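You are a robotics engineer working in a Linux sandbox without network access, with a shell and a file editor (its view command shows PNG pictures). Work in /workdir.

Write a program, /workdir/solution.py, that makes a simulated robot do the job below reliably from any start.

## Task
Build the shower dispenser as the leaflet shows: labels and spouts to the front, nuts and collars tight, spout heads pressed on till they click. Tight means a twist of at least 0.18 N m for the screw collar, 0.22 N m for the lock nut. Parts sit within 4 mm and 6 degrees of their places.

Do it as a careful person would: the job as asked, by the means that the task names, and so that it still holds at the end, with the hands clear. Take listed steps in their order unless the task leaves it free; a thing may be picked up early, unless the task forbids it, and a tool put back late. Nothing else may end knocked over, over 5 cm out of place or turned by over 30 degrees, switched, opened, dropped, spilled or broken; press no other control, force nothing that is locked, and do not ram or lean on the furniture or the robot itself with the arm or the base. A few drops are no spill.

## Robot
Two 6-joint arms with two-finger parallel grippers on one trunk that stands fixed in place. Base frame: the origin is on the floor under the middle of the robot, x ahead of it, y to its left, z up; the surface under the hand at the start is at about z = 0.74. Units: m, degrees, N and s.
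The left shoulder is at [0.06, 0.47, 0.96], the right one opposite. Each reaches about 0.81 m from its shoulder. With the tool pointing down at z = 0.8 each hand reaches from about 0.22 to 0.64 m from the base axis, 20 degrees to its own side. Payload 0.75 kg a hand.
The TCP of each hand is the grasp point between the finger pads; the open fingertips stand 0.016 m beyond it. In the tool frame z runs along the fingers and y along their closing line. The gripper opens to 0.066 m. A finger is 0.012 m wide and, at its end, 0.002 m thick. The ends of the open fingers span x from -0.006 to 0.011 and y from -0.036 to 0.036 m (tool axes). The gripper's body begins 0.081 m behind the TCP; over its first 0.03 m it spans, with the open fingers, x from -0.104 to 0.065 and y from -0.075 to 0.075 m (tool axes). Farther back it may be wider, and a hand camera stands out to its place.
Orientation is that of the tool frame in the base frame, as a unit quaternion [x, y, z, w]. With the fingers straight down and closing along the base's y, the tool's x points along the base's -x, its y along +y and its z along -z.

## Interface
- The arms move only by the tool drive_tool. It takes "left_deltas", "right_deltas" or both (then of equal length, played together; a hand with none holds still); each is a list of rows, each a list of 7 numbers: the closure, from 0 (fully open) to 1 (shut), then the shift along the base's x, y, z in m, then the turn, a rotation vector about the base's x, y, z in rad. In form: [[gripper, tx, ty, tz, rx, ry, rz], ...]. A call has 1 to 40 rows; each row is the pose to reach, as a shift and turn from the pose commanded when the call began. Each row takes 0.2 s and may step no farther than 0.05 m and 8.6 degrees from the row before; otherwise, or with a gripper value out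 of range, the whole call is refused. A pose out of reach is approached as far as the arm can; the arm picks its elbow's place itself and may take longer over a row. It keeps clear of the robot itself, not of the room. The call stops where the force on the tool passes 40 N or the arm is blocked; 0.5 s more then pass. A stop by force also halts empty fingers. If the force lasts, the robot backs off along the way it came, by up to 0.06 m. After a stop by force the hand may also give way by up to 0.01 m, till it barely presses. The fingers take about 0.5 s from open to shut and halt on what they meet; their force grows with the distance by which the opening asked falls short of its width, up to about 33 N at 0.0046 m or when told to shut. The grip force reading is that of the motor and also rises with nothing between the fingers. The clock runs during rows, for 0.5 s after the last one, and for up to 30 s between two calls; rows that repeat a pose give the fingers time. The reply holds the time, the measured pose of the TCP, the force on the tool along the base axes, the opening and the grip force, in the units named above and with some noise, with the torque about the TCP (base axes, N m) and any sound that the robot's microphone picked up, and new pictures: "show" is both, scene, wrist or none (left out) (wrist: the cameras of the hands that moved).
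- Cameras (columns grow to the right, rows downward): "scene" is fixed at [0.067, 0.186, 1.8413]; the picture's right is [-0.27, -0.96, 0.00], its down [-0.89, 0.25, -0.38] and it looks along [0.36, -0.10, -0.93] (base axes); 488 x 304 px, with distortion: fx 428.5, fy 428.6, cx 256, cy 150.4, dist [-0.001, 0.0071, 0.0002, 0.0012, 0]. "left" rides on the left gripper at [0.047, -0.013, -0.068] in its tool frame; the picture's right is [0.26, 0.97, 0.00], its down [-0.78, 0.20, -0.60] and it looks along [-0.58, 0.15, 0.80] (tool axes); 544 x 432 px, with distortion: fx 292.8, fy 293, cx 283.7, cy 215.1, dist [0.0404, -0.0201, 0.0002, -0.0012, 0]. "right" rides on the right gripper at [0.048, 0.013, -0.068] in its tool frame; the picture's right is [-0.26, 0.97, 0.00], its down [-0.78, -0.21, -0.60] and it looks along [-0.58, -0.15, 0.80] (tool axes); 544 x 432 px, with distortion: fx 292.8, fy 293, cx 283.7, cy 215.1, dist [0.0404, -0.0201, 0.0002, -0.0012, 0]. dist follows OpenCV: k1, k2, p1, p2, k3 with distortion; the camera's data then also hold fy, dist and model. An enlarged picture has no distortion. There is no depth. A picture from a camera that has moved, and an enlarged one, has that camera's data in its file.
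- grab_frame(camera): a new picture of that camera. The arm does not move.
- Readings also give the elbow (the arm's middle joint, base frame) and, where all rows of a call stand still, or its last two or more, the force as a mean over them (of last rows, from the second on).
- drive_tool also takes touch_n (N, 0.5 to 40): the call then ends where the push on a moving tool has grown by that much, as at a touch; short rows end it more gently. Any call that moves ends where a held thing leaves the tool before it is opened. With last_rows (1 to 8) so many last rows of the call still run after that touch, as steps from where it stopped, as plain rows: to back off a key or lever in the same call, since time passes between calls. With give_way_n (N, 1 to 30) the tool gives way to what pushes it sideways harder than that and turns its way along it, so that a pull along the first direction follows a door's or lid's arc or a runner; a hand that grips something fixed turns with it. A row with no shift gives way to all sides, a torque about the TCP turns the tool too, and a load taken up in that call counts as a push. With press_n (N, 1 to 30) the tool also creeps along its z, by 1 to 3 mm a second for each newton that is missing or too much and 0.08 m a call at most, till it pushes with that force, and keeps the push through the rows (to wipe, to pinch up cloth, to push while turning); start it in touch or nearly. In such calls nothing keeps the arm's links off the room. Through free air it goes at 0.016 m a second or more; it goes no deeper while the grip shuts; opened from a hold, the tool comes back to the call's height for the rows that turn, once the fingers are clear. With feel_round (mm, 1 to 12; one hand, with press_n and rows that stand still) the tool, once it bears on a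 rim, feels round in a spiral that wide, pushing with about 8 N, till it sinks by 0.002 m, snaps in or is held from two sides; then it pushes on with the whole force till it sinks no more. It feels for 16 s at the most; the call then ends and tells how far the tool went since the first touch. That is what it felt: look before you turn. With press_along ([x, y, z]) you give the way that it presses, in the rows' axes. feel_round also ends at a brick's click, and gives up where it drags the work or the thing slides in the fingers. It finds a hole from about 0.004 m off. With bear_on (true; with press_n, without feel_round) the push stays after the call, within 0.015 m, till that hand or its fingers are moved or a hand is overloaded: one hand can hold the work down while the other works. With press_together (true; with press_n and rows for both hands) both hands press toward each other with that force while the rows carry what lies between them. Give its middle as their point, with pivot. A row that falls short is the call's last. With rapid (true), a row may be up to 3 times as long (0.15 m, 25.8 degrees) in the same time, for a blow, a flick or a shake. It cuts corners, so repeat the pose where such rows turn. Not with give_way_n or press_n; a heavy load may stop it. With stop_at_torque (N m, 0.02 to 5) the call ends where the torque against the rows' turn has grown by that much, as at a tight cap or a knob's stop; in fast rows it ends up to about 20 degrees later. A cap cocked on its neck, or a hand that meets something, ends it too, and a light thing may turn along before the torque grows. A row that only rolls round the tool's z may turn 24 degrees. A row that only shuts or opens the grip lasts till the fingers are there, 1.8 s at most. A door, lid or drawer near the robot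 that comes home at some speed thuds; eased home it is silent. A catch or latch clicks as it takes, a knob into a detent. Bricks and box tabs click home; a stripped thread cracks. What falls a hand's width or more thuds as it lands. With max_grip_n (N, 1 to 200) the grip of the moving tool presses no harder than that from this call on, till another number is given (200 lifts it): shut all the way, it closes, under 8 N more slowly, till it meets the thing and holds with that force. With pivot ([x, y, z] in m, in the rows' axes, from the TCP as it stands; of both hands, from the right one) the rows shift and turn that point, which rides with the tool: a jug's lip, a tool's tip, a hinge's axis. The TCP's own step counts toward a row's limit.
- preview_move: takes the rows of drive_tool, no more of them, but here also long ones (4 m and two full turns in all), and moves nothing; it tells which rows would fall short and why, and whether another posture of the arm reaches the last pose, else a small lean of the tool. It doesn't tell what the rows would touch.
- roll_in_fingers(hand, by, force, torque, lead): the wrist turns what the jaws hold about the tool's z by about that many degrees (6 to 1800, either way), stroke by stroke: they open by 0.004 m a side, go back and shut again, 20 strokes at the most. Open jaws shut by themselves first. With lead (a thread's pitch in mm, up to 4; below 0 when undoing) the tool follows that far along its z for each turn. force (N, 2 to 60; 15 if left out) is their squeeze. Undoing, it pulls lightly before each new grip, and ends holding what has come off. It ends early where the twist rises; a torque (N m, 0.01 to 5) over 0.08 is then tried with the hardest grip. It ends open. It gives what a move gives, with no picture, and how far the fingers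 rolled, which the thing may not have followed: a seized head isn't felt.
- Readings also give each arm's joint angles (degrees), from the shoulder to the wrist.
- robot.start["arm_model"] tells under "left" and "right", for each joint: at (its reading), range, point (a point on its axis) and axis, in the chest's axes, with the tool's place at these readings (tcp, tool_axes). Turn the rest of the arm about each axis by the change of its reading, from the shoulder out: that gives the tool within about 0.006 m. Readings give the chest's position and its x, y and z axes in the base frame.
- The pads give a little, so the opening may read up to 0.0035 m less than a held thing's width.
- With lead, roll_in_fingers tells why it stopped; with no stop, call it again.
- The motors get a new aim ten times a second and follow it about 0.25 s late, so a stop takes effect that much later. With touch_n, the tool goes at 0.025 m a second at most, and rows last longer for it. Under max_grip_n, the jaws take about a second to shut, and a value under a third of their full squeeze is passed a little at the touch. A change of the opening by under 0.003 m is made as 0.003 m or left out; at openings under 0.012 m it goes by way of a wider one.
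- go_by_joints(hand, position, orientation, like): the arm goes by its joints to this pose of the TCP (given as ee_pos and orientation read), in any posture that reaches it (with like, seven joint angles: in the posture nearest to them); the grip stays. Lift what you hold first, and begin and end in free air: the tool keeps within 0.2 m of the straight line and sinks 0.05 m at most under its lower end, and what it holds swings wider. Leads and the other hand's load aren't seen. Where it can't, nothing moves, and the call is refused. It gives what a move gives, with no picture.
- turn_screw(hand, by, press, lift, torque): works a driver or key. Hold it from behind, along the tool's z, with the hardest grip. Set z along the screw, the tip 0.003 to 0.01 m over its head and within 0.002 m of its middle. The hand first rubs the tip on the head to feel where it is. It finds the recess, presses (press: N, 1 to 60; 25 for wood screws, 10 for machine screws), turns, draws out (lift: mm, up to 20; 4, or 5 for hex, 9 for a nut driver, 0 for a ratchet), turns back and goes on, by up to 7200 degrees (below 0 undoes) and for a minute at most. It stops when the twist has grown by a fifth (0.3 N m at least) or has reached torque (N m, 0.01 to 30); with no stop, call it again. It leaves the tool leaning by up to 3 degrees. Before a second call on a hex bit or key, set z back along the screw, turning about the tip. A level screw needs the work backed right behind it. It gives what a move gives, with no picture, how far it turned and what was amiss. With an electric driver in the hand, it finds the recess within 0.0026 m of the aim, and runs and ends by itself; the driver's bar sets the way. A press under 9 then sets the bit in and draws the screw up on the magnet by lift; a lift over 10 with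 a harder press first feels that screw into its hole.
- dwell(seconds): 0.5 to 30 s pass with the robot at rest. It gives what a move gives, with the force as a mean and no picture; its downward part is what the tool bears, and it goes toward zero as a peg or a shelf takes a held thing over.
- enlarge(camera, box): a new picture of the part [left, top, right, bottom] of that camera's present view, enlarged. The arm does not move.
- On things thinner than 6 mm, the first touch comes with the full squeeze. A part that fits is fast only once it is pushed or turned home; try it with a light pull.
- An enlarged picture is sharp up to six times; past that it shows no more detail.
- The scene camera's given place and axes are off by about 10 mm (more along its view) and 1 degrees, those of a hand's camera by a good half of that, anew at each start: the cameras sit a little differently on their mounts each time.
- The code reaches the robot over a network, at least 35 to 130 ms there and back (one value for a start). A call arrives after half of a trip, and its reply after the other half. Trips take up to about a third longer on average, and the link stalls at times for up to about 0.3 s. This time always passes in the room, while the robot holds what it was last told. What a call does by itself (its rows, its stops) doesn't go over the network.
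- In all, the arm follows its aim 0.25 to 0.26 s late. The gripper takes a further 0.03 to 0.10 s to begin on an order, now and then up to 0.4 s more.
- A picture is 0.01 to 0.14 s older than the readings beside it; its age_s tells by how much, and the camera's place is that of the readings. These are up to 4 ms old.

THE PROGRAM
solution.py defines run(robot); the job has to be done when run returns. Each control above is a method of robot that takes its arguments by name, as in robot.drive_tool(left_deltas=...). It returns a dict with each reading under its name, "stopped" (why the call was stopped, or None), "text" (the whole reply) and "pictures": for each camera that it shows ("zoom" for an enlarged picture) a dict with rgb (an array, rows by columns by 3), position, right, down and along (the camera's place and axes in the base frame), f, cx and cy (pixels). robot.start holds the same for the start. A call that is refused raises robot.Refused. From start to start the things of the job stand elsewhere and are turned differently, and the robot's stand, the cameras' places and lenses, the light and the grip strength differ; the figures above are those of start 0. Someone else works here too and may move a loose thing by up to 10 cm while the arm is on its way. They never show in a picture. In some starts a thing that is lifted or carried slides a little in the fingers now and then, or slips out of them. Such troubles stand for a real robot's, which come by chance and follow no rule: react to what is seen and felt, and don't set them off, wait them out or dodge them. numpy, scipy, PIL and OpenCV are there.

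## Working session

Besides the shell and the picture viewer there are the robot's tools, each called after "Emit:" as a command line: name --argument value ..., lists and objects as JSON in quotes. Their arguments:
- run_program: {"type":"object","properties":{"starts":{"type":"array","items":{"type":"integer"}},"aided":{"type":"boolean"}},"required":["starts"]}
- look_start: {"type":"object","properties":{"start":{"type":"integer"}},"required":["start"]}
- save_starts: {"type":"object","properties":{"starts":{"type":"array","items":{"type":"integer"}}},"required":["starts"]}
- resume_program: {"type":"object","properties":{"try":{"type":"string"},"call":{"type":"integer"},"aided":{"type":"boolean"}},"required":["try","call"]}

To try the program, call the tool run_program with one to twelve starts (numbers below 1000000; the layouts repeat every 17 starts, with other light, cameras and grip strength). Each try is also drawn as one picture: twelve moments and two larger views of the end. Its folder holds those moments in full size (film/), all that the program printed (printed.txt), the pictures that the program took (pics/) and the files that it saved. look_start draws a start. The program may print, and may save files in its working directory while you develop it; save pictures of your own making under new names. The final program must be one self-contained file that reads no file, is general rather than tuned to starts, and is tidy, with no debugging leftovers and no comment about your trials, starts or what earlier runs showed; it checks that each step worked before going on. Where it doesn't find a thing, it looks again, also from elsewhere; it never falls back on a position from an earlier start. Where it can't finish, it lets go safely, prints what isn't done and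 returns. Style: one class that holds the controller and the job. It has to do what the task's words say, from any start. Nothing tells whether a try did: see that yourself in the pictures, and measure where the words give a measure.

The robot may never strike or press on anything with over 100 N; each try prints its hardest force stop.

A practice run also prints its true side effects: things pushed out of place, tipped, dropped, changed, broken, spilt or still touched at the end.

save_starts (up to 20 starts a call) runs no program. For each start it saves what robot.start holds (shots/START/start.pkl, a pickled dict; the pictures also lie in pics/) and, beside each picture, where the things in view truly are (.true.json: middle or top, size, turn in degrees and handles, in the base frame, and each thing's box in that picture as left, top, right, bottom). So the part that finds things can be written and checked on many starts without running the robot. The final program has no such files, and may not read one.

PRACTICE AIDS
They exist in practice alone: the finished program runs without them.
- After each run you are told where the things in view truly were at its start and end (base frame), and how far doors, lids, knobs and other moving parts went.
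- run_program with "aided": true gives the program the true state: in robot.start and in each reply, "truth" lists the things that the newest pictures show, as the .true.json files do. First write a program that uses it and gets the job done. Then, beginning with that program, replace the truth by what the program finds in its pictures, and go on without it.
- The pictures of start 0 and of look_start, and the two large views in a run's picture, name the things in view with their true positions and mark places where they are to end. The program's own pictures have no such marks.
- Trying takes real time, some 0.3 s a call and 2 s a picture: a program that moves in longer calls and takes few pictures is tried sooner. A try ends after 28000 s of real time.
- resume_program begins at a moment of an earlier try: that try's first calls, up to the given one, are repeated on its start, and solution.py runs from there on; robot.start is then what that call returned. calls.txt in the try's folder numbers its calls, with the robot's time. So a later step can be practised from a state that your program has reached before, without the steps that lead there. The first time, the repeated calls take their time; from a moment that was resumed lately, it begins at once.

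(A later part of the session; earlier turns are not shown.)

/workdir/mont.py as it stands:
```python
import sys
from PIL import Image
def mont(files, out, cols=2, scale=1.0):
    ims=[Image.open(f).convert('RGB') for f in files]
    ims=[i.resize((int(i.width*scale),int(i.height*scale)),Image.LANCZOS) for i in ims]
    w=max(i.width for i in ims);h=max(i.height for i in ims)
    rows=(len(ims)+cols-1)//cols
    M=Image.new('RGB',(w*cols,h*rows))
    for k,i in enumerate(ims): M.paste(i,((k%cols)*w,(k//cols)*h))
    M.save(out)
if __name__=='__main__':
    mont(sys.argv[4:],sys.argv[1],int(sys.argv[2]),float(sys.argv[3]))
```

View /workdir/v/a.png

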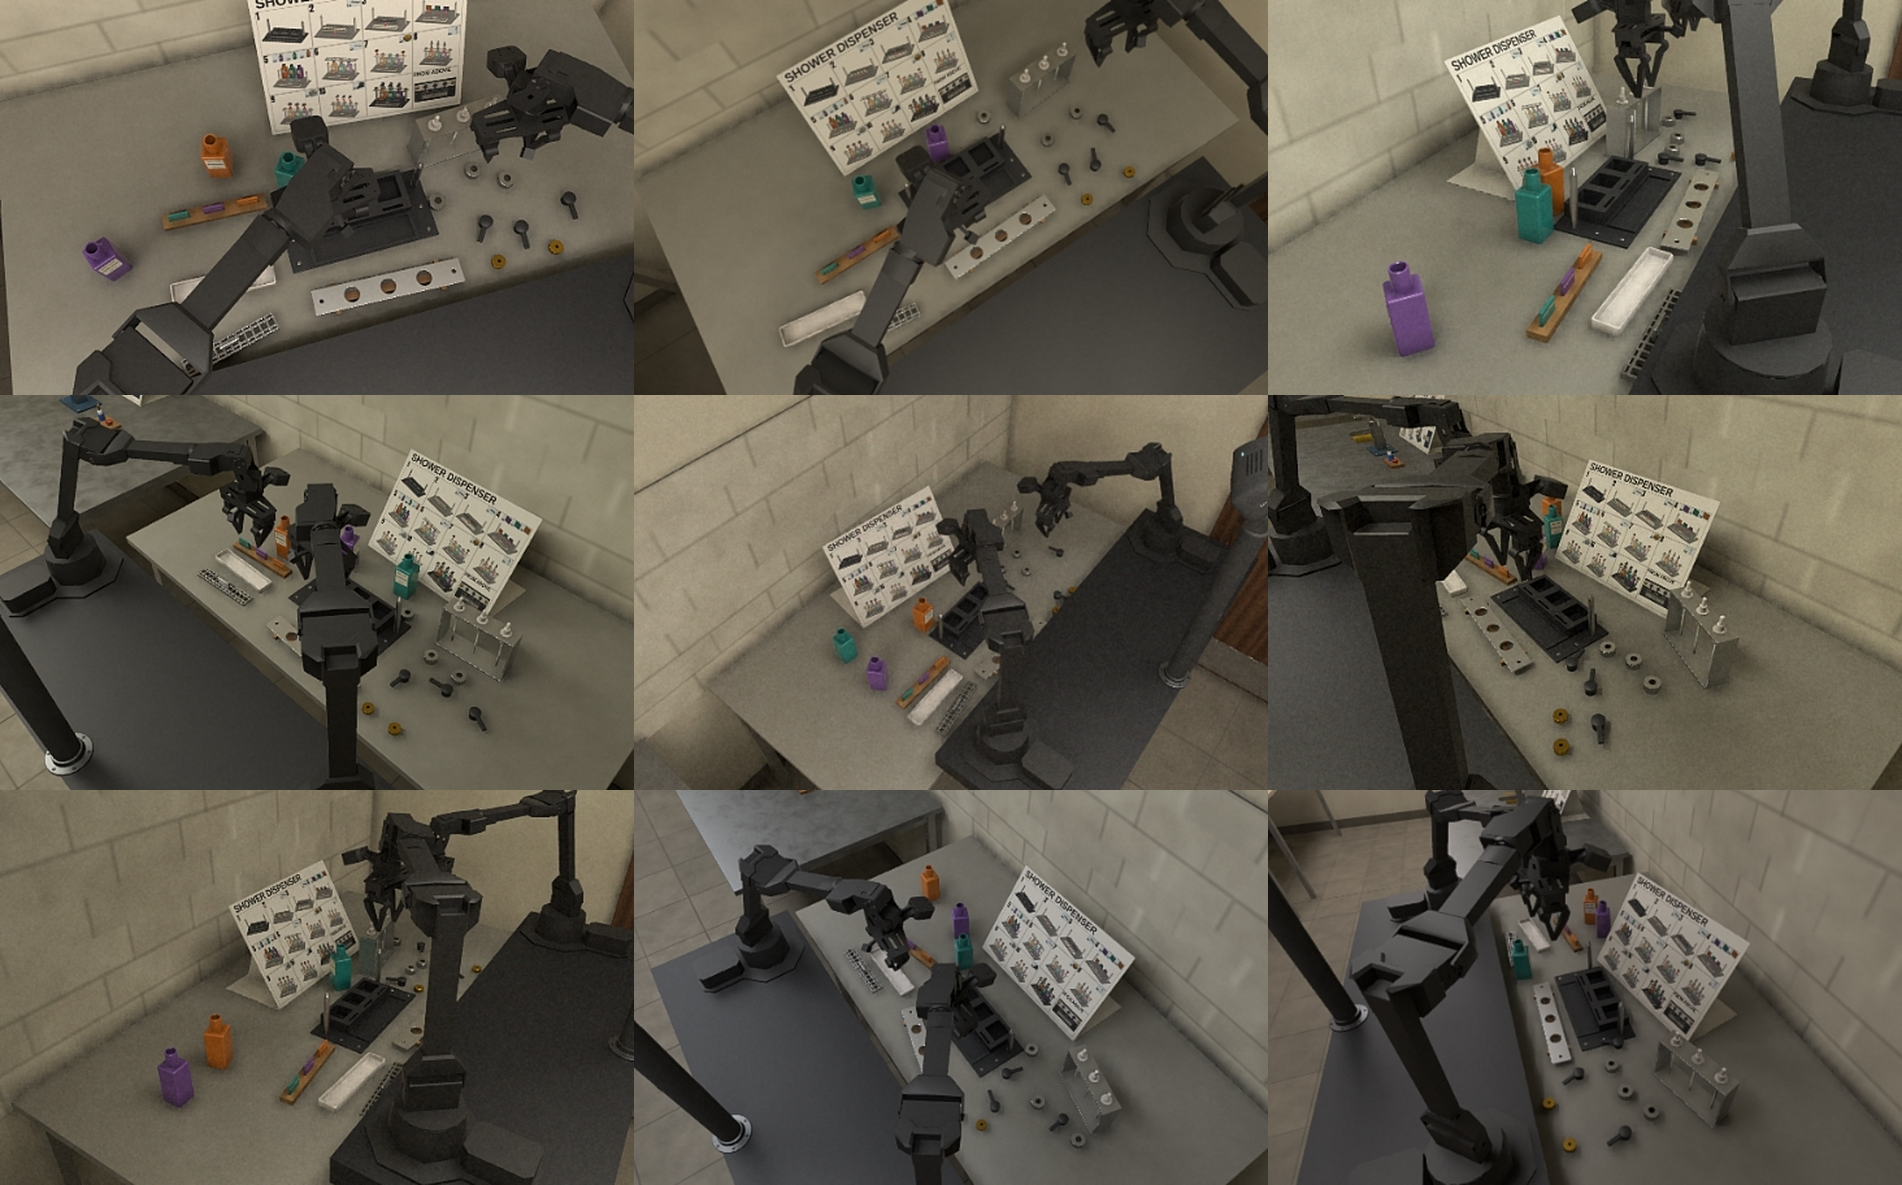

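View /workdir/v/b.png

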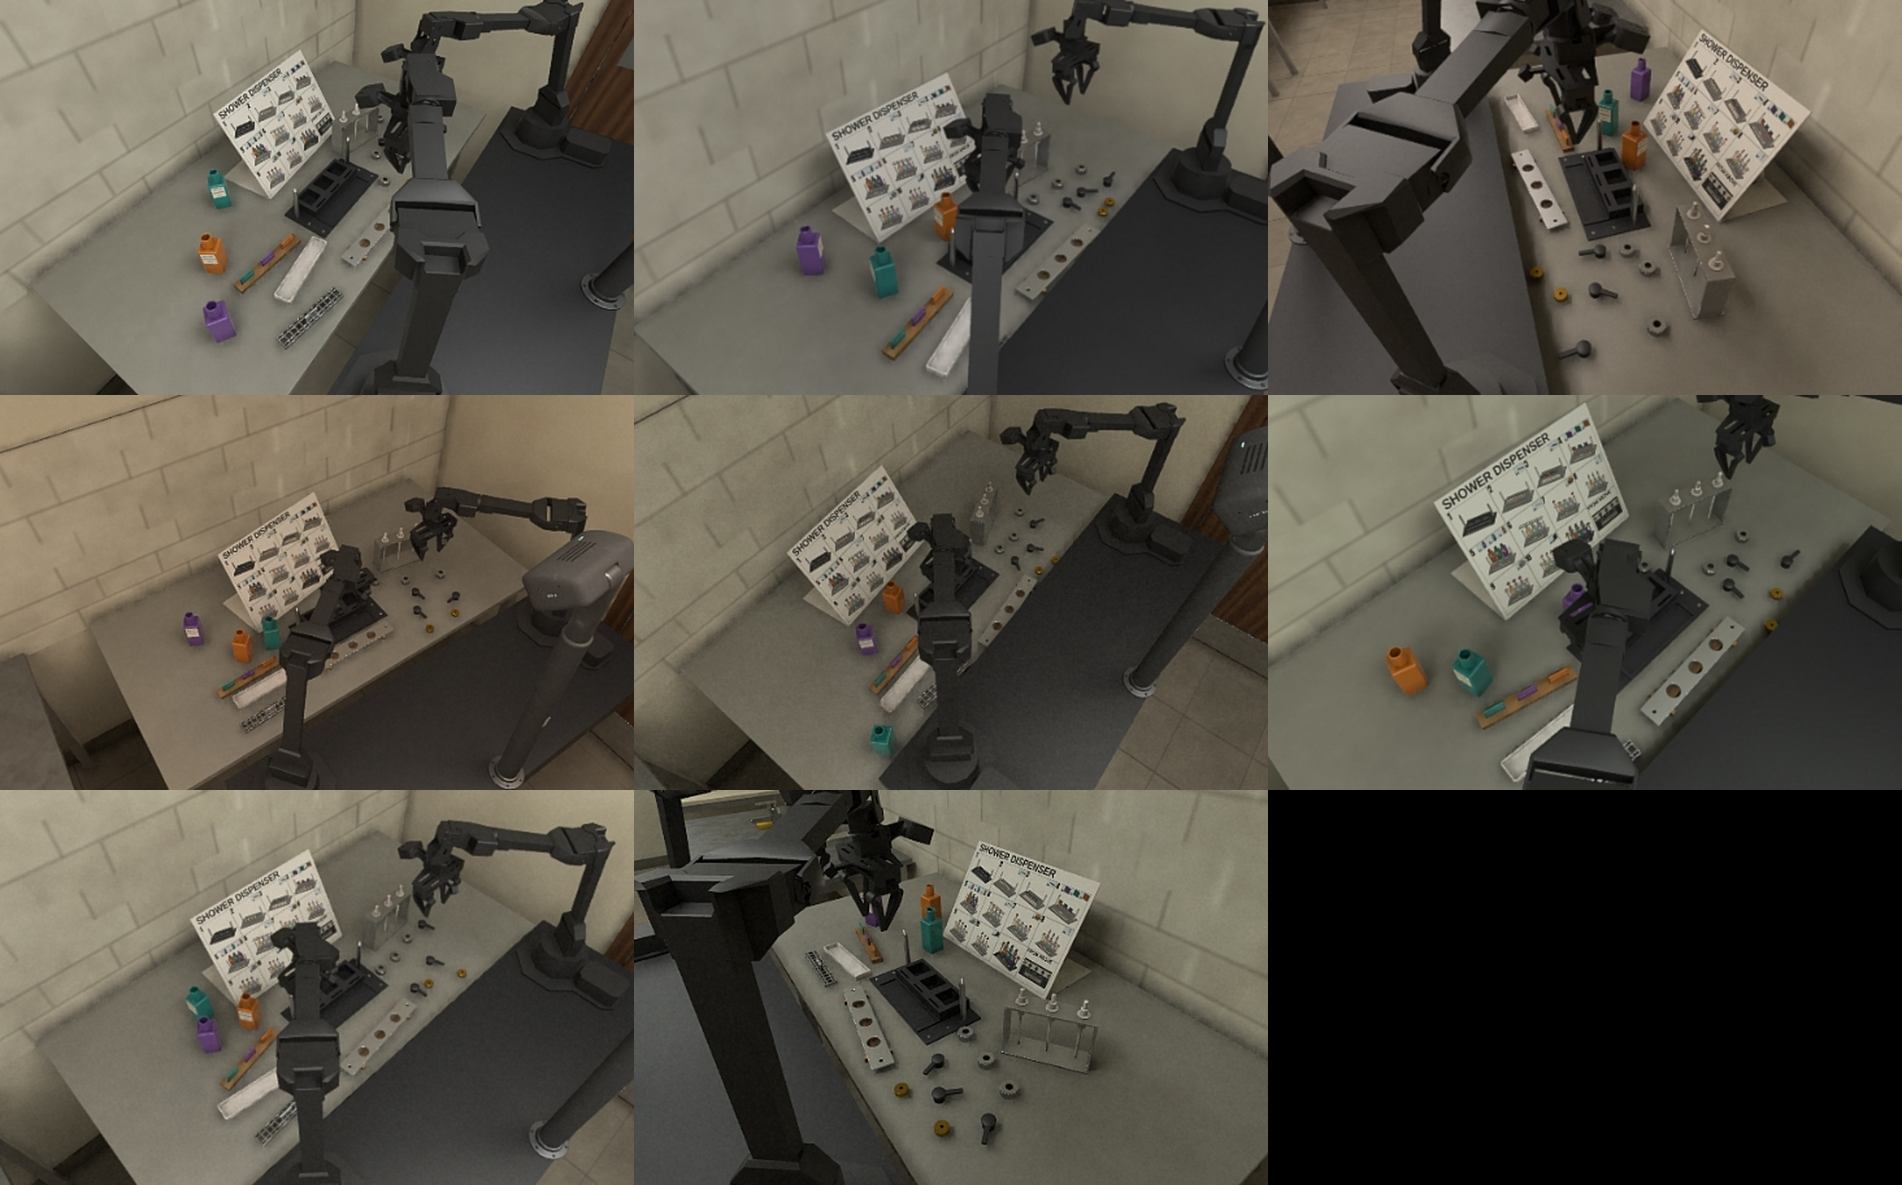

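```bash
cd /workdir; cat > dump2.py <<'EOF'
import json, numpy as np
import matplotlib
EOF
cat > dump2.py <<'EOF'
import json, numpy as np
from collections import defaultdict
D=defaultdict(list)
for s in range(17):
    seen={}
    for c in ('scene','left','right'):
        for t in json.load(open(f'shots/{s}/pics/000_{c}.true.json'))['things']:
            seen[(t['name'],tuple(t['centre']))]=t
    for (n,c),t in seen.items():
        D[n].append((s,c,t['yaw'],t['size'],t['tilt']))
for n in D:
    print(n, D[n][0][3])
    print('   ', '; '.join(f"{s}:({c[0]:.3f},{c[1]:.3f},{y:.0f})" for s,c,y,_,tl in D[n]))
EOF
python3 dump2.py; python3 mont.py v/a.png 4 0.9 v/s{1,2,3,4,5,6}_{left,right}.png
```

```text
shampoo flask [0.048, 0.048, 0.131]
    0:(0.588,0.272,-104); 1:(0.362,0.068,87); 2:(0.511,0.132,69); 3:(0.548,0.217,-81); 4:(0.513,0.260,-91); 5:(0.735,0.363,-177); 6:(0.586,0.438,22); 7:(0.626,0.482,87); 8:(0.530,0.336,-26); 9:(0.610,0.414,-147); 10:(0.521,-0.016,163); 11:(0.513,0.100,31); 12:(0.550,0.357,45); 13:(0.514,0.184,14); 14:(0.636,0.352,164); 15:(0.558,0.260,-148); 16:(0.680,0.305,100)
shampoo sign [0.041, 0.005, 0.034]
    0:(0.489,0.234,-92); 1:(0.443,0.120,-90); 2:(0.368,0.259,-86); 3:(0.483,0.180,-86); 4:(0.372,0.350,-92); 5:(0.450,0.185,-82); 6:(0.399,0.289,-83); 7:(0.464,0.248,-78); 8:(0.430,0.215,-84); 9:(0.495,0.262,-97); 10:(0.393,0.170,-87); 11:(0.360,0.236,-88); 12:(0.473,0.314,-88); 13:(0.379,0.261,-88); 14:(0.431,0.143,-104); 15:(0.481,0.266,-79); 16:(0.437,0.227,-100)
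pump insert [0.026, 0.026, 0.152]
    0:(0.506,-0.152,-86); 0:(0.510,-0.212,-86); 0:(0.514,-0.271,-86); 1:(0.562,-0.366,-85); 1:(0.567,-0.426,-85); 1:(0.572,-0.486,-85); 2:(0.484,-0.160,-96); 2:(0.478,-0.219,-96); 2:(0.472,-0.279,-96); 3:(0.606,-0.324,-86); 3:(0.610,-0.384,-86); 3:(0.615,-0.444,-86); 4:(0.535,-0.146,-90); 4:(0.535,-0.206,-90); 4:(0.535,-0.266,-90); 5:(0.642,-0.287,-109); 5:(0.623,-0.343,-109); 5:(0.603,-0.400,-109); 6:(0.503,-0.121,-81); 6:(0.512,-0.180,-81); 6:(0.521,-0.239,-81); 7:(0.583,-0.313,-104); 7:(0.568,-0.371,-104); 7:(0.554,-0.429,-104); 8:(0.508,-0.359,-69); 8:(0.529,-0.415,-69); 8:(0.550,-0.471,-69); 9:(0.596,-0.165,-102); 9:(0.584,-0.223,-102); 9:(0.571,-0.282,-102); 10:(0.517,-0.273,-101); 10:(0.505,-0.332,-101); 10:(0.493,-0.391,-101); 11:(0.514,-0.218,-97); 11:(0.507,-0.278,-97); 11:(0.499,-0.337,-97); 12:(0.623,-0.253,-101); 12:(0.611,-0.312,-101); 12:(0.600,-0.371,-101); 13:(0.475,-0.204,-69); 13:(0.496,-0.260,-69); 13:(0.517,-0.316,-69); 14:(0.525,-0.311,-106); 14:(0.508,-0.369,-106); 14:(0.491,-0.426,-106); 15:(0.532,-0.218,-85); 15:(0.537,-0.278,-85); 15:(0.541,-0.338,-85); 16:(0.536,-0.291,-55); 16:(0.570,-0.340,-55); 16:(0.605,-0.390,-55)
conditioner flask [0.048, 0.048, 0.131]
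    0:(0.513,0.137,-35); 1:(0.548,0.096,-109); 2:(0.490,0.211,0); 3:(0.661,-0.129,-84); 4:(0.623,0.495,82); 5:(0.668,0.256,-14); 6:(0.530,0.000,144); 7:(0.556,0.174,160); 8:(0.242,0.124,78); 9:(0.762,0.247,-129); 10:(0.515,0.215,151); 11:(0.493,0.263,-42); 12:(0.544,0.259,-21); 13:(0.243,0.523,30); 14:(0.543,0.264,-166); 15:(0.672,0.347,-173); 16:(0.598,0.164,96)
conditioner sign [0.041, 0.005, 0.034]
    0:(0.495,0.374,-92); 1:(0.443,0.260,-90); 2:(0.359,0.399,-86); 3:(0.473,0.319,-86); 4:(0.377,0.490,-92); 5:(0.430,0.324,-82); 6:(0.382,0.428,-83); 7:(0.435,0.385,-78); 9:(0.511,0.401,-97); 10:(0.386,0.310,-87); 11:(0.354,0.376,-88); 12:(0.469,0.454,-88); 13:(0.375,0.401,-88); 14:(0.465,0.279,-104); 15:(0.454,0.403,-79); 16:(0.461,0.365,-100)
body wash flask [0.048, 0.048, 0.131]
    0:(0.433,0.513,-67); 1:(0.564,-0.112,71); 2:(0.509,0.508,140); 3:(0.637,0.058,18); 4:(0.477,0.505,119); 5:(0.558,0.185,39); 6:(0.580,0.577,94); 7:(0.616,0.283,155); 8:(0.542,0.243,74); 9:(0.467,0.529,147); 10:(0.696,0.272,-49); 11:(0.647,0.410,123); 12:(0.700,0.455,-117); 13:(0.481,0.339,-132); 14:(0.505,0.016,100); 15:(0.574,0.385,146); 16:(0.529,0.418,-67)
body wash sign [0.041, 0.005, 0.034]
    0:(0.492,0.304,-92); 1:(0.443,0.190,-90); 2:(0.363,0.329,-86); 3:(0.478,0.249,-86); 4:(0.374,0.420,-92); 5:(0.440,0.254,-82); 6:(0.391,0.359,-83); 7:(0.450,0.316,-78); 9:(0.503,0.331,-97); 10:(0.389,0.240,-87); 11:(0.357,0.306,-88); 12:(0.471,0.384,-88); 13:(0.377,0.331,-88); 14:(0.448,0.211,-104); 15:(0.468,0.334,-79); 16:(0.449,0.296,-100)
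locking yoke [0.296, 0.048, 0.004]
    0:(0.251,0.011,-93); 1:(0.292,-0.118,-88); 2:(0.261,0.012,-85); 3:(0.331,-0.107,-93); 4:(0.236,0.156,-98); 5:(0.320,0.003,-94); 6:(0.242,0.020,-96); 7:(0.292,-0.023,-105); 8:(0.274,-0.096,-92); 9:(0.318,0.067,-94); 10:(0.240,-0.105,-93); 11:(0.250,0.079,-82); 12:(0.384,0.053,-90); 13:(0.221,-0.020,-85); 14:(0.251,-0.073,-88); 15:(0.274,0.031,-85); 16:(0.296,-0.037,-100)
drip pan [0.2, 0.046, 0.018]
    0:(0.340,0.317,-92); 1:(0.353,0.324,-99); 2:(0.271,0.281,-93); 3:(0.407,0.247,-90); 4:(0.313,0.440,-90); 5:(0.329,0.292,-95); 6:(0.289,0.332,-93); 7:(0.353,0.271,-89); 8:(0.309,0.316,-81); 9:(0.417,0.296,-82); 10:(0.298,0.219,-79); 11:(0.263,0.421,99); 12:(0.412,0.361,-89); 13:(0.316,0.354,-88); 14:(0.352,0.236,86); 15:(0.381,0.386,-97); 16:(0.360,0.246,-85)
drip grid [0.188, 0.035, 0.028]
    0:(0.226,0.327,-77); 1:(0.269,0.229,-98); 2:(0.207,0.352,-91); 3:(0.334,0.237,-86); 4:(0.245,0.427,-82); 5:(0.244,0.226,-89); 6:(0.219,0.314,-85); 7:(0.284,0.327,-89); 8:(0.229,0.263,-93); 9:(0.320,0.387,-101); 10:(0.200,0.249,-87); 11:(0.468,0.448,-90); 12:(0.333,0.389,-88); 13:(0.234,0.291,-96); 14:(0.239,0.226,-96); 15:(0.280,0.371,-86); 16:(0.288,0.260,-91)
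screw collar [0.034, 0.034, 0.018]
    0:(0.391,-0.139,-87); 0:(0.400,-0.295,-59); 1:(0.581,-0.264,-66); 1:(0.437,-0.363,94); 2:(0.379,-0.209,-97); 2:(0.389,-0.278,-6); 3:(0.597,-0.190,-100); 3:(0.528,-0.319,123); 4:(0.455,-0.094,-88); 4:(0.456,-0.187,6); 5:(0.483,-0.215,-91); 5:(0.502,-0.278,-101); 6:(0.397,-0.181,-91); 6:(0.384,-0.234,-5); 7:(0.539,-0.185,-119); 7:(0.458,-0.314,-127); 8:(0.381,-0.291,-102); 8:(0.387,-0.371,-65); 8:(0.423,-0.437,150); 9:(0.396,-0.106,-74); 9:(0.482,-0.198,-79); 10:(0.416,-0.261,-76); 10:(0.398,-0.362,53); 11:(0.399,-0.175,-103); 11:(0.423,-0.232,-83); 12:(0.572,-0.177,-63); 12:(0.514,-0.268,-58); 13:(0.387,-0.207,-104); 13:(0.380,-0.283,-75); 14:(0.500,-0.194,-114); 14:(0.389,-0.302,-79); 15:(0.432,-0.146,-136); 15:(0.436,-0.217,-60); 16:(0.461,-0.200,-118); 16:(0.450,-0.289,-88)
spout head [0.027, 0.06, 0.021]
    0:(0.311,-0.209,-127); 0:(0.278,-0.281,-98); 1:(0.333,-0.342,-108); 1:(0.327,-0.427,61); 2:(0.365,-0.158,-90); 2:(0.289,-0.188,-92); 3:(0.423,-0.308,-94); 3:(0.473,-0.388,-175); 4:(0.394,-0.039,-92); 4:(0.222,-0.113,-84); 5:(0.410,-0.196,110); 5:(0.396,-0.266,134); 6:(0.403,-0.098,113); 6:(0.272,-0.226,-116); 7:(0.455,-0.209,73); 7:(0.364,-0.246,163); 8:(0.406,-0.228,-113); 8:(0.284,-0.295,-68); 8:(0.335,-0.468,-73); 9:(0.400,-0.220,-83); 9:(0.484,-0.260,-110); 10:(0.319,-0.300,-101); 10:(0.313,-0.376,-53); 11:(0.325,-0.162,-95); 11:(0.317,-0.264,52); 12:(0.366,-0.212,-89); 12:(0.433,-0.261,-87); 13:(0.304,-0.185,-126); 13:(0.290,-0.279,-67); 14:(0.312,-0.290,-100); 14:(0.348,-0.357,-88); 15:(0.297,-0.166,-90); 15:(0.335,-0.288,-70); 16:(0.354,-0.238,-67); 16:(0.339,-0.315,63)
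```

View /workdir/v/a.png

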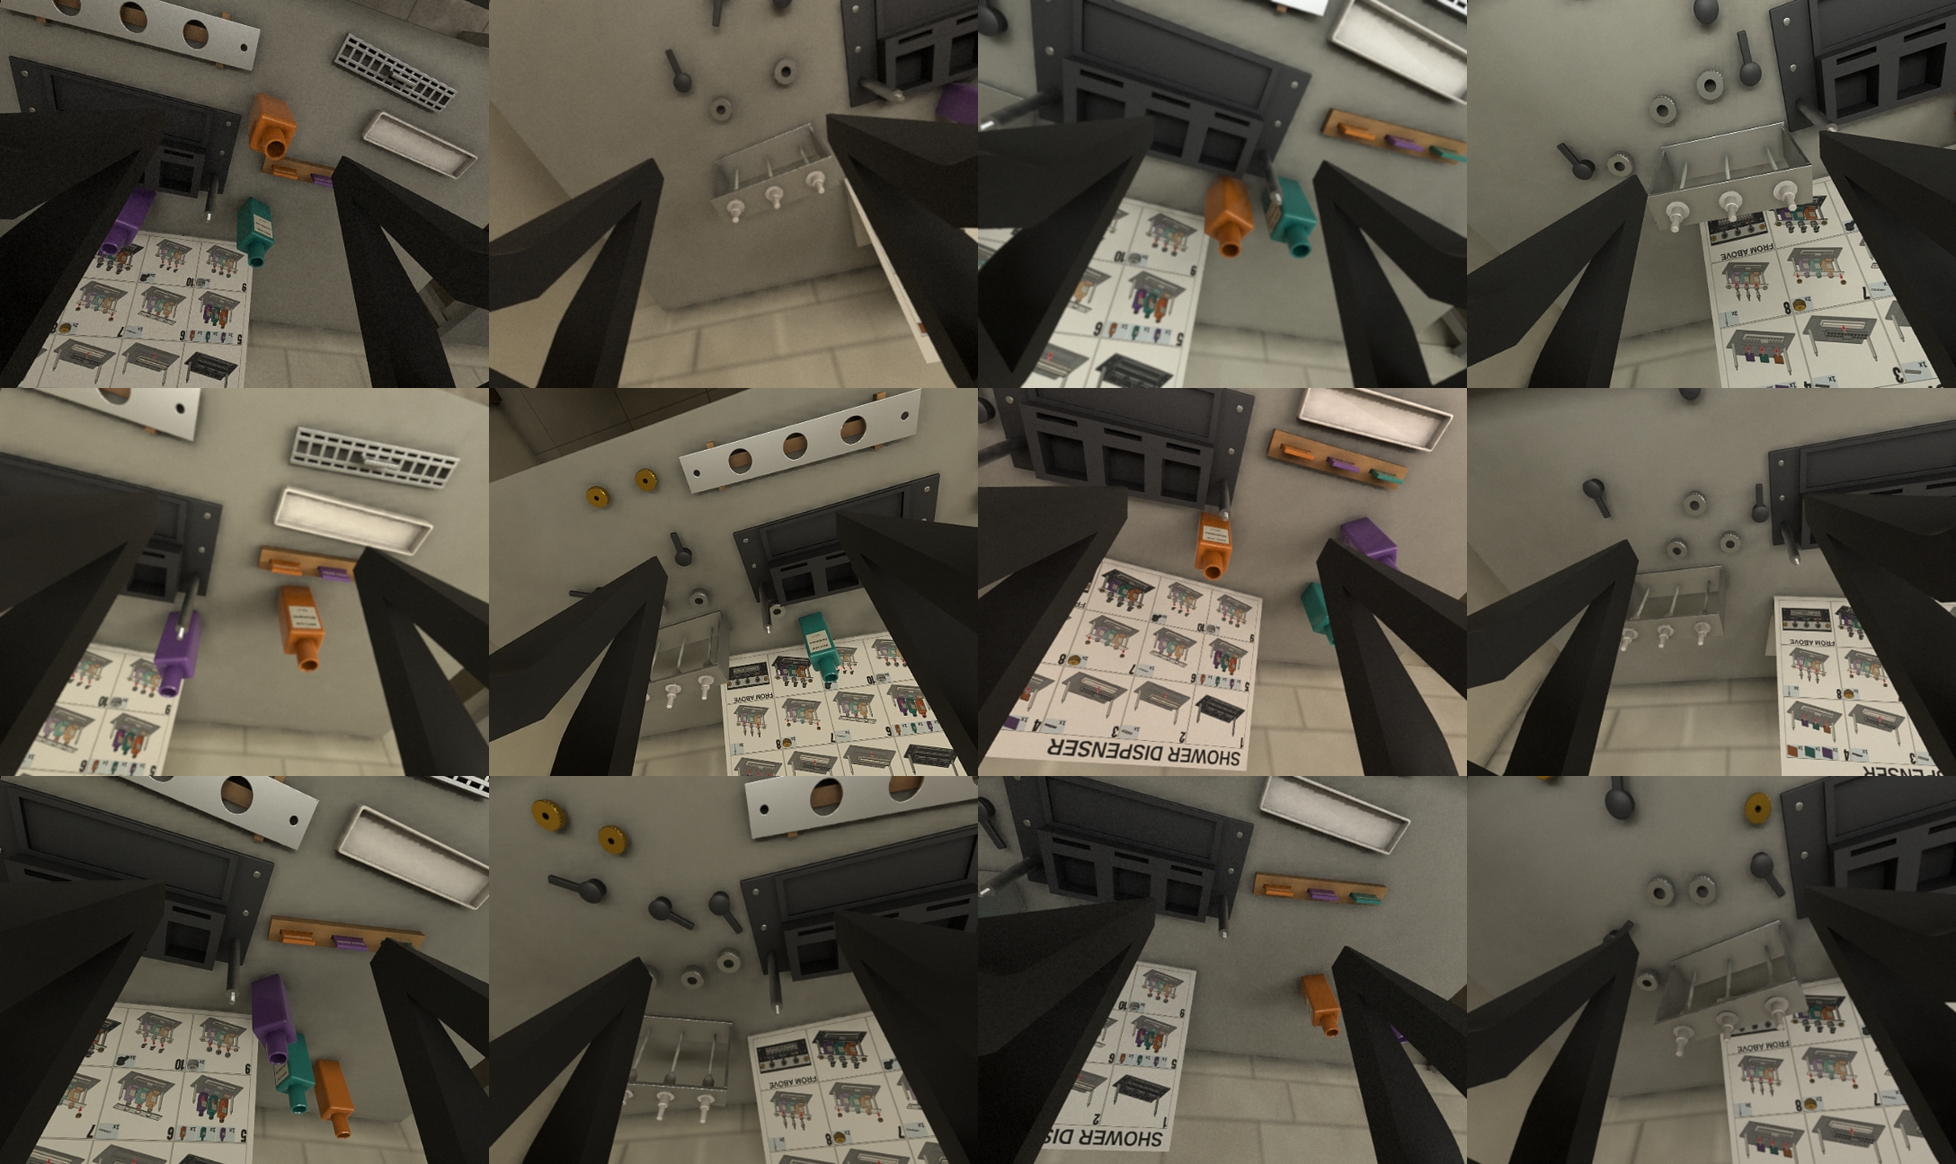

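```bash
cd /workdir; cat > kin.py <<'EOF'
import numpy as np
from scipy.spatial.transform import Rotation as Rot
def rx(a):
    c,s=np.cos(a),np.sin(a); return np.array([[1,0,0],[0,c,-s],[0,s,c]])
def ry(a):
    c,s=np.cos(a),np.sin(a); return np.array([[c,0,s],[0,1,0],[-s,0,c]])
def rz(a):
    c,s=np.cos(a),np.sin(a); return np.array([[c,-s,0],[s,c,0],[0,0,1]])
def T(R=np.eye(3),p=(0,0,0)):
    M=np.eye(4); M[:3,:3]=R; M[:3,3]=p; return M
SG={'left':-1,'right':1}
def q6(q): 
    q=np.radians(q); return np.r_[q[:2],q[3:]]
def fk(hand,q):
    s=SG[hand]
    R=rz(s*q[0])@ry(q[1]); p=np.array([0.06,-s*0.47,0.96])+R@[0.06,0,0.3]
    R=R@ry(q[2]); p=p+R@[0,0,0.3]
    R=R@rz(s*q[3])@ry(q[4])@rz(s*q[5]); p=p+R@[0,0,0.1997]
    return T(R,p)
def pose(r,hand):
    return T(Rot.from_quat(r[hand+'_orientation']).as_matrix(), r[hand+'_ee_pos'])
if __name__=='__main__':
    import pickle
    for s in range(17):
        st=pickle.load(open(f'shots/{s}/start.pkl','rb'))
        for h in SG:
            A=fk(h,q6(st['arm_model'][h]['at'])); B=pose(st,h)
            pic=st['pictures'][h]
            C=T(np.c_[pic['right'],pic['down'],pic['along']],pic['position'])
            X=np.linalg.inv(A)@C
            print(s,h,np.round((A[:3,3]-B[:3,3])*1e3,1),np.round(np.degrees(Rot.from_matrix(A[:3,:3].T@B[:3,:3]).as_rotvec()),2),st['arm_model'][h]['point'][1],np.round(X[:3,3],4),np.round(X[:3,2],4), pic['cx'],pic['cy'],pic['dist'][:2])
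EOF
python3 kin.py; python3 - <<'EOF'
import json
S={}
for s in range(17):
    for t in json.load(open(f'/workdir/shots/{s}/pics/000_scene.true.json'))['things']:
        S.setdefault(t['name'],set()).add((tuple(t['size']),tuple(t['foot_top_z'])))
for k,v in S.items(): print(k,v)
EOF
```

```text
0 left [ 0.1 -0.3 -0.2] [ 0.02 -0.09 -0.06] [0.06, 0.47, 0.0] [ 0.0471 -0.0131 -0.0683] [-0.5772  0.1521  0.8023] 283.7 215.1 [ 0.0404 -0.0201]
0 right [ 0.2  0.3 -0.1] [-0.03 -0.03  0.  ] [0.06, -0.47, 0.0] [ 0.048   0.0126 -0.0676] [-0.5769 -0.154   0.8021] 283.7 215.1 [ 0.0404 -0.0201]
1 left [ 0.2 -0.5 -0.1] [-0.05 -0.06  0.02] [0.06, 0.47, 0.0] [ 0.0485 -0.0134 -0.0685] [-0.5768  0.1545  0.8021] 283.7 215.1 [ 0.0404 -0.0201]
1 right [0.4 0.  0.1] [ 0.09 -0.02 -0.01] [0.06, -0.47, 0.0] [ 0.0476  0.013  -0.0674] [-0.5775 -0.1519  0.8021] 283.7 215.1 [ 0.0404 -0.0201]
2 left [ 0.1 -0.3 -0.2] [-0.07 -0.03 -0.04] [0.06, 0.47, 0.0] [ 0.049  -0.0124 -0.0682] [-0.5783  0.1529  0.8013] 283.7 215.1 [ 0.0404 -0.0201]
2 right [ 0.3  0.3 -0.1] [-0.03 -0.03  0.07] [0.06, -0.47, 0.0] [ 0.0474  0.0125 -0.0673] [-0.5779 -0.1535  0.8015] 283.7 215.1 [ 0.0404 -0.0201]
3 left [ 0.1 -0.5 -0.2] [-0.06 -0.02  0.02] [0.06, 0.47, 0.0] [ 0.0477 -0.0111 -0.0684] [-0.578   0.1533  0.8015] 283.7 215.1 [ 0.0404 -0.0201]
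3 right [0.2 0.3 0.1] [ 0.04 -0.05  0.06] [0.06, -0.47, 0.0] [ 0.0479  0.0118 -0.0675] [-0.5772 -0.1532  0.8021] 283.7 215.1 [ 0.0404 -0.0201]
4 left [ 0.2 -0.1 -0.1] [ 0.06 -0.01 -0.03] [0.06, 0.47, 0.0] [ 0.0486 -0.0115 -0.0683] [-0.5787  0.152   0.8013] 283.7 215.1 [ 0.0404 -0.0201]
4 right [ 0.2  0.4 -0.2] [ 0.06 -0.05 -0.02] [0.06, -0.47, 0.0] [ 0.0475  0.012  -0.0677] [-0.5787 -0.1538  0.801 ] 283.7 215.1 [ 0.0404 -0.0201]
5 left [ 0.1 -0.2 -0.1] [ 0.01 -0.04 -0.06] [0.06, 0.47, 0.0] [ 0.0472 -0.0137 -0.0684] [-0.5772  0.1529  0.8022] 283.7 215.1 [ 0.0404 -0.0201]
5 right [0.3 0.5 0. ] [0.05 0.01 0.01] [0.06, -0.47, 0.0] [ 0.0477  0.0124 -0.0675] [-0.5769 -0.1536  0.8023] 283.7 215.1 [ 0.0404 -0.0201]
6 left [ 0.  -0.1  0. ] [-0.05 -0.07 -0.  ] [0.06, 0.47, 0.0] [ 0.0466 -0.0127 -0.0684] [-0.5775  0.1538  0.8017] 283.7 215.1 [ 0.0404 -0.0201]
6 right [ 0.2  0.5 -0.1] [ 0.02  0.   -0.02] [0.06, -0.47, 0.0] [ 0.0481  0.0124 -0.0674] [-0.5771 -0.1522  0.8023] 283.7 215.1 [ 0.0404 -0.0201]
7 left [ 0.2 -0.3 -0.1] [-0.07 -0.01  0.05] [0.06, 0.47, 0.0] [ 0.0471 -0.0109 -0.0683] [-0.5782  0.1537  0.8013] 283.7 215.1 [ 0.0404 -0.0201]
7 right [ 0.3  0.3 -0.2] [-0.01 -0.06  0.06] [0.06, -0.47, 0.0] [ 0.048   0.0119 -0.0674] [-0.5779 -0.1532  0.8015] 283.7 215.1 [ 0.0404 -0.0201]
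8 left [ 0.1 -0.  -0.1] [ 0.07 -0.04  0.03] [0.06, 0.47, 0.0] [ 0.0466 -0.0123 -0.0683] [-0.5776  0.1529  0.8019] 283.7 215.1 [ 0.0404 -0.0201]
8 right [ 0.3  0.4 -0.1] [ 0.01 -0.01  0.05] [0.06, -0.47, 0.0] [ 0.0481  0.0123 -0.0674] [-0.5778 -0.153   0.8017] 283.7 215.1 [ 0.0404 -0.0201]
9 left [ 0.2 -0.4 -0. ] [ 0.01 -0.04  0.02] [0.06, 0.47, 0.0] [ 0.0489 -0.0118 -0.0681] [-0.5779  0.1535  0.8016] 283.7 215.1 [ 0.0404 -0.0201]
9 right [ 0.2  0.3 -0.1] [ 0.01 -0.04  0.08] [0.06, -0.47, 0.0] [ 0.0474  0.0121 -0.0675] [-0.578  -0.153   0.8016] 283.7 215.1 [ 0.0404 -0.0201]
10 left [ 0.2 -0.4 -0.1] [-0.08 -0.04 -0.06] [0.06, 0.47, 0.0] [ 0.0474 -0.0107 -0.0684] [-0.5767  0.1533  0.8024] 283.7 215.1 [ 0.0404 -0.0201]
10 right [0.3 0.3 0. ] [-0.06 -0.06  0.05] [0.06, -0.47, 0.0] [ 0.0483  0.012  -0.0672] [-0.5764 -0.1534  0.8026] 283.7 215.1 [ 0.0404 -0.0201]
11 left [ 0.1 -0.3 -0.2] [-0.02 -0.   -0.06] [0.06, 0.47, 0.0] [ 0.0494 -0.0124 -0.0682] [-0.5772  0.154   0.802 ] 283.7 215.1 [ 0.0404 -0.0201]
11 right [ 0.3  0.3 -0. ] [-0.01 -0.02  0.03] [0.06, -0.47, 0.0] [ 0.0475  0.0123 -0.0671] [-0.5772 -0.1526  0.8022] 283.7 215.1 [ 0.0404 -0.0201]
12 left [ 0.  -0.3 -0.1] [-0.09 -0.06 -0.05] [0.06, 0.47, 0.0] [ 0.0489 -0.012  -0.0683] [-0.5768  0.1529  0.8024] 283.7 215.1 [ 0.0404 -0.0201]
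12 right [ 0.2  0.3 -0. ] [-0.   -0.03  0.05] [0.06, -0.47, 0.0] [ 0.0477  0.0122 -0.0672] [-0.5768 -0.153   0.8024] 283.7 215.1 [ 0.0404 -0.0201]
13 left [ 0.3 -0.3  0. ] [-0.03 -0.09 -0.07] [0.06, 0.47, 0.0] [ 0.0466 -0.0121 -0.0681] [-0.5781  0.1541  0.8014] 283.7 215.1 [ 0.0404 -0.0201]
13 right [ 0.2  0.4 -0.1] [ 0.05 -0.02  0.09] [0.06, -0.47, 0.0] [ 0.0481  0.0123 -0.0674] [-0.5776 -0.1522  0.802 ] 283.7 215.1 [ 0.0404 -0.0201]
14 left [ 0.2 -0.4 -0.2] [-0.05 -0.   -0.04] [0.06, 0.47, 0.0] [ 0.0472 -0.0114 -0.0682] [-0.577   0.1545  0.802 ] 283.7 215.1 [ 0.0404 -0.0201]
14 right [ 0.2  0.3 -0. ] [ 0.03 -0.06  0.07] [0.06, -0.47, 0.0] [ 0.048   0.0121 -0.0675] [-0.5768 -0.1522  0.8026] 283.7 215.1 [ 0.0404 -0.0201]
15 left [ 0.2 -0.1 -0. ] [-0.05 -0.01 -0.07] [0.06, 0.47, 0.0] [ 0.0476 -0.0109 -0.0683] [-0.578   0.1531  0.8016] 283.7 215.1 [ 0.0404 -0.0201]
15 right [0.4 0.3 0. ] [ 0.05 -0.04 -0.03] [0.06, -0.47, 0.0] [ 0.0479  0.0119 -0.0674] [-0.5778 -0.1536  0.8016] 283.7 215.1 [ 0.0404 -0.0201]
16 left [ 0.1 -0.1  0. ] [-0.07 -0.08 -0.08] [0.06, 0.47, 0.0] [ 0.0469 -0.0139 -0.0683] [-0.5783  0.154   0.8013] 283.7 215.1 [ 0.0404 -0.0201]
16 right [ 0.2  0.1 -0. ] [-0.03 -0.11 -0.01] [0.06, -0.47, 0.0] [ 0.0479  0.0127 -0.0672] [-0.579  -0.1522  0.8012] 283.7 215.1 [ 0.0404 -0.0201]
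shampoo flask {((0.048, 0.048, 0.131), (0.74, 0.871))}
shampoo sign {((0.041, 0.005, 0.034), (0.744, 0.778))}
pump insert {((0.026, 0.026, 0.152), (0.748, 0.9))}
conditioner flask {((0.048, 0.048, 0.131), (0.74, 0.871))}
conditioner sign {((0.041, 0.005, 0.034), (0.744, 0.778))}
body wash flask {((0.048, 0.048, 0.131), (0.74, 0.871))}
body wash sign {((0.041, 0.005, 0.034), (0.744, 0.778))}
locking yoke {((0.296, 0.048, 0.004), (0.752, 0.756))}
drip pan {((0.2, 0.046, 0.018), (0.74, 0.758))}
drip grid {((0.188, 0.035, 0.028), (0.74, 0.768))}
screw collar {((0.034, 0.034, 0.018), (0.74, 0.759))}
spout head {((0.027, 0.06, 0.021), (0.74, 0.761))}
```

```bash
cd /workdir; cat >> kin.py <<'EOF'
EOF
cat > dev.py <<'EOF'
import numpy as np, pickle, os
from scipy.spatial.transform import Rotation as Rot
from kin import *
DOWN=np.diag([-1.,1,-1])
def ik(hand,M):
    s=SG[hand]
    w=M[:3,3]-0.1997*M[:3,2]-np.array([0.06,-s*0.47,0.96])
    az=np.arctan2(w[1],w[0]); r=np.hypot(w[0],w[1]); d=np.linalg.norm(w)
    L1=np.hypot(.06,.3);L2=.3
    c=(d*d-L1*L1-L2*L2)/(2*L1*L2)
    if abs(c)>1: return None
    e=np.arccos(c); off=np.arctan2(.06,.3)
    a=np.arctan2(r,w[2])-np.arctan2(L2*np.sin(e),L1+L2*np.cos(e))
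    q2=a-off;q3=e+off
    W=(rz(az)@ry(q2+q3)).T@M[:3,:3]
    q5=np.arccos(np.clip(W[2,2],-1,1)); q4=np.arctan2(W[1,2],W[0,2]); q6_=np.arctan2(W[2,1],-W[2,0])
    return np.array([s*az,q2,q3,s*q4,q5,s*q6_])
def orient(yaw=0,lean=0,toward=0):
    """tool down, turned by yaw, then leaned so that its tip points toward azimuth"""
    t=np.radians(toward)
    return Rot.from_rotvec(np.radians(lean)*np.array([np.sin(t),-np.cos(t),0])).as_matrix()@rz(np.radians(yaw))@DOWN
class Dev:
    def __init__(s,robot,name):
        s.robot=robot; s.r=robot.start; s.log=[('start',robot.start)]; s.g={'left':0.,'right':0.}; s.name=name
    def rec(s,tag,r):
        s.log.append((tag,r))
        if 'left_ee_pos' in r or 'right_ee_pos' in r: s.r={**s.r,**r}
        return r
    def save(s):
        pickle.dump(s.log,open(s.name+'.pkl','wb'))
    def move(s,hand,p,R,tag='move',step=0.04,hold=1,**kw):
        M=pose(s.r,hand)
        dp=np.array(p)-M[:3,3]; dr=Rot.from_matrix(R@M[:3,:3].T).as_rotvec()
        n=int(max(1,np.ceil(np.linalg.norm(dp)/step),np.ceil(np.linalg.norm(dr)/0.13)))
        rows=[[s.g[hand],*(dp*k/n),*(dr*k/n)] for k in range(1,n+1)]
        rows+=[rows[-1]]*hold
        rows=[[float(x) for x in r] for r in rows]
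        r=s.rec(tag,s.robot.drive_tool(**{hand+'_deltas':rows},**kw))
        M=pose(s.r,hand)
        print(tag,hand,'err mm',np.round((M[:3,3]-p)*1e3,1),'deg',np.round(np.degrees(Rot.from_matrix(M[:3,:3]@R.T).as_rotvec()),1),'F',s.r[hand+'_ft_force'],s.r[hand+'_joint angles'],r['stopped'])
        return r
    def pic(s,cam,tag='pic'):
        r=s.robot.grab_frame(camera=cam); s.log.append((tag,{**s.r,**r})); return r
    def zoom(s,cam,box,tag='zoom'):
        r=s.robot.enlarge(camera=cam,box=box); s.log.append((tag+':'+cam,{**s.r,**r})); return r
EOF
cat > solution.py <<'EOF'
import sys, os
sys.path.insert(0,'/workdir')
from dev import *
def run(robot):
    print(os.getcwd())
    d=Dev(robot,'e1')
    d.move('right',[0.3,-0.4,1.05],orient(0))
    V=[([0.28,0.05,1.0],0,-20,0),([0.25,0.05,0.92],0,0,0),([0.33,0.12,0.95],0,-25,0),([0.36,0.03,0.93],0,-30,0),
       ([0.36,0.2,0.95],-60,-10,-60),([0.40,0.2,0.92],-90,0,0),([0.30,0.12,0.88],-40,10,-40),([0.2,0.1,0.9],-10,10,-20),
       ([0.28,0.3,0.95],0,-20,0),([0.38,0.3,0.95],0,-20,0),([0.42,0.3,0.87],0,10,0),([0.45,0.35,1.0],30,-20,0),([0.35,0.45,1.0],-30,-10,0),([0.3,0.35,1.05],0,0,0)]
    for p,yaw,lean,tw in V:
        q=ik('left',T(orient(yaw,lean,tw),p))
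        if q is None: print('skip',p); continue
        print(np.round(np.degrees(q)))
        r=d.move('left',p,orient(yaw,lean,tw),show='wrist')
    print(r['text'])
    for p,yaw,lean,tw in V:
        p=[p[0],-p[1],p[2]]; yaw=-yaw; tw=-tw
        q=ik('right',T(orient(yaw,lean,tw),p))
        if q is None: print('skip',p); continue
        r=d.move('right',p,orient(yaw,lean,tw),show='wrist')
    print(d.pic('scene')['text'])
    d.save()
EOF
```

```text
(no output)
```

Emit:
run_program --starts '[0]' --aided true

```text
start 0: the program ran to its end; ended at 52 s after 28 calls; force stops 0; side effects: none; picture: runs/003_start0/film.png
truly, at the start (base frame, m): shampoo flask middle [0.588, 0.272, 0.805], turned -104.0 degrees; shampoo sign middle [0.489, 0.234, 0.761], turned -92.0 degrees; pump insert middle [0.506, -0.152, 0.824], turned -86.0 degrees; conditioner flask middle [0.513, 0.137, 0.805], turned -35.0 degrees; conditioner sign middle [0.495, 0.374, 0.761], turned -92.0 degrees; pump insert middle [0.51, -0.212, 0.824], turned -86.0 degrees; body wash flask middle [0.433, 0.513, 0.805], turned -67.0 degrees; body wash sign middle [0.492, 0.304, 0.761], turned -92.0 degrees; pump insert middle [0.514, -0.271, 0.824], turned -86.0 degrees; locking yoke middle [0.251, 0.011, 0.754], turned -93.0 degrees; drip pan middle [0.34, 0.317, 0.749], turned -92.0 degrees; drip grid middle [0.226, 0.327, 0.754], turned -77.0 degrees; screw collar middle [0.391, -0.139, 0.749], turned -87.0 degrees; spout head middle [0.311, -0.209, 0.751], turned -127.0 degrees; screw collar middle [0.4, -0.295, 0.749], turned -59.0 degrees; spout head middle [0.278, -0.281, 0.751], turned -98.0 degrees
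truly, at the end (base frame, m): shampoo flask middle [0.588, 0.272, 0.805], turned -104.0 degrees; shampoo sign middle [0.489, 0.234, 0.761], turned -92.0 degrees; pump insert middle [0.506, -0.152, 0.824], turned -86.0 degrees; conditioner flask middle [0.513, 0.137, 0.805], turned -35.0 degrees; conditioner sign middle [0.495, 0.374, 0.761], turned -92.0 degrees; pump insert middle [0.51, -0.212, 0.824], turned -86.0 degrees; body wash flask middle [0.433, 0.513, 0.805], turned -67.0 degrees; body wash sign middle [0.492, 0.304, 0.761], turned -92.0 degrees; pump insert middle [0.514, -0.271, 0.824], turned -86.0 degrees; locking yoke middle [0.251, 0.011, 0.754], turned -93.0 degrees; drip pan middle [0.34, 0.317, 0.749], turned -92.0 degrees; drip grid middle [0.226, 0.327, 0.754], turned -77.0 degrees; screw collar middle [0.391, -0.139, 0.749], turned -87.0 degrees; spout head middle [0.311, -0.209, 0.751], turned -127.0 degrees; screw collar middle [0.4, -0.295, 0.749], turned -59.0 degrees; spout head middle [0.278, -0.281, 0.751], turned -98.0 degrees
.9 0.8] deg [ 0.9 -0.2 -0.3] F [4.6, -2.2, -0.6] [26.8, -17.1, 0.0, 109.7, -0.9, 87.6, 26.6] None
t: 26.2
left_ee_pos: [0.3002, 0.3519, 1.0508]
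left_orientation: [0.003, 1.0, 0.008, 0.002]
left_ft_force: [4.6, -2.2, -0.6]
left_moment: [-0.12, -0.08, -0.08]
left_gripper_width: 0.0661
left_grasp_force: 0.0
left_joint angles: [26.8, -17.1, 0.0, 109.7, -0.9, 87.6, 26.6]
left_elbow: [0.032, 0.4839, 1.2639]
right_ee_pos: [0.2951, -0.3959, 1.0519]
right_orientation: [0.0, 1.0, 0.004, -0.001]
right_ft_force: [3.1, 1.6, 0.8]
right_moment: [0.0, -0.06, -0.07]
right_gripper_width: 0.0661
right_grasp_force: 0.0
right_joint angles: [17.1, -21.3, 0.0, 113.2, 0.5, 88.1, 17.0]
right_elbow: [0.0091, -0.486, 1.261]
left joints allow a turn about the tool's z of: [200.0, -140.0]
chest position: [-0.0001, -0.0001, 0.96]
chest axes: [[1.0, 0.0, 0.0], [0.0, 1.0, 0.0], [0.0, 0.0, 1.0]]
move right err mm [ 6.9 -4.9 -2.3] deg [-0.7 -0.7 -0.1] F [-8.6, -12.0, -3.4] [54.9, 32.2, 0.0, 57.1, 15.8, 102.2, 56.8] None
move right err mm [ 0.2  2.1 -7.2] deg [-0.8  0.5  0.6] F [5.8, 11.1, -0.2] [65.6, 25.2, 0.0, 83.1, 0.2, 72.7, 64.9] None
move right err mm [-5.5 -5.7  8.3] deg [ 0.5 -0.3 -1. ] F [-8.8, -7.5, -1.1] [44.5, 27.9, 0.0, 73.1, 17.8, 96.2, 44.6] None
skip [0.36, -0.03, 0.93]
move right err mm [ 1.4  6.1 -6.1] deg [-0.3  2.3  0.2] F [8.1, 9.7, -0.4] [43.3, 20.2, 0.0, 85.4, -1.7, 85.8, -16.8] None
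move right err mm [-0.3 -0.6  0.2] deg [0.8 0.5 0.2] F [4.5, 3.5, -1.8] [38.0, 18.7, 0.0, 91.9, 0.9, 69.4, -52.5] None
move right err mm [ 2.3 -4.1  3.3] deg [-1.5 -0.9 -0.4] F [3.8, 3.2, -1.1] [57.1, 14.8, 0.0, 106.2, -5.8, 50.3, 20.6] None
move right err mm [ 3.2 -0.2  0.9] deg [-1.2 -0.7  0. ] F [1.9, 5.2, -2.9] [73.3, 11.0, 0.0, 108.1, -10.7, 56.2, 68.7] None
move right err mm [-6.7  1.5  7.5] deg [ 0.8 -0.3 -0.8] F [-6.6, -4.1, -2.9] [30.9, -1.7, 0.0, 114.5, 10.9, 83.9, 28.8] None
move right err mm [-0.3  3.3 -4.5] deg [0.  0.1 0. ] F [-8.4, -3.2, -1.3] [24.0, 16.4, 0.0, 92.7, 8.1, 89.5, 22.6] None
move right err mm [-0.7 -3.9 -6.3] deg [-0.2  0.6  0.1] F [7.9, 4.0, -2.8] [27.0, 13.0, 0.0, 113.5, -6.2, 45.4, 30.9] None
move right err mm [4.1 2.3 5.9] deg [-0.2 -0.6  0.5] F [-11.2, -2.2, -4.7] [15.0, 24.2, 0.0, 68.6, 4.8, 106.0, 45.1] None
move right err mm [3.2 3.  0.8] deg [ 0.7  1.1 -0.5] F [7.9, 2.0, 2.1] [3.6, -3.7, 0.0, 106.5, 1.4, 88.3, -26.2] None
move right err mm [-0.5 -3.8 -0.8] deg [-0.8 -0.1  0. ] F [3.3, 0.6, -1.7] [26.5, -17.3, 0.0, 110.2, -0.8, 87.4, 26.4] None
taken
```

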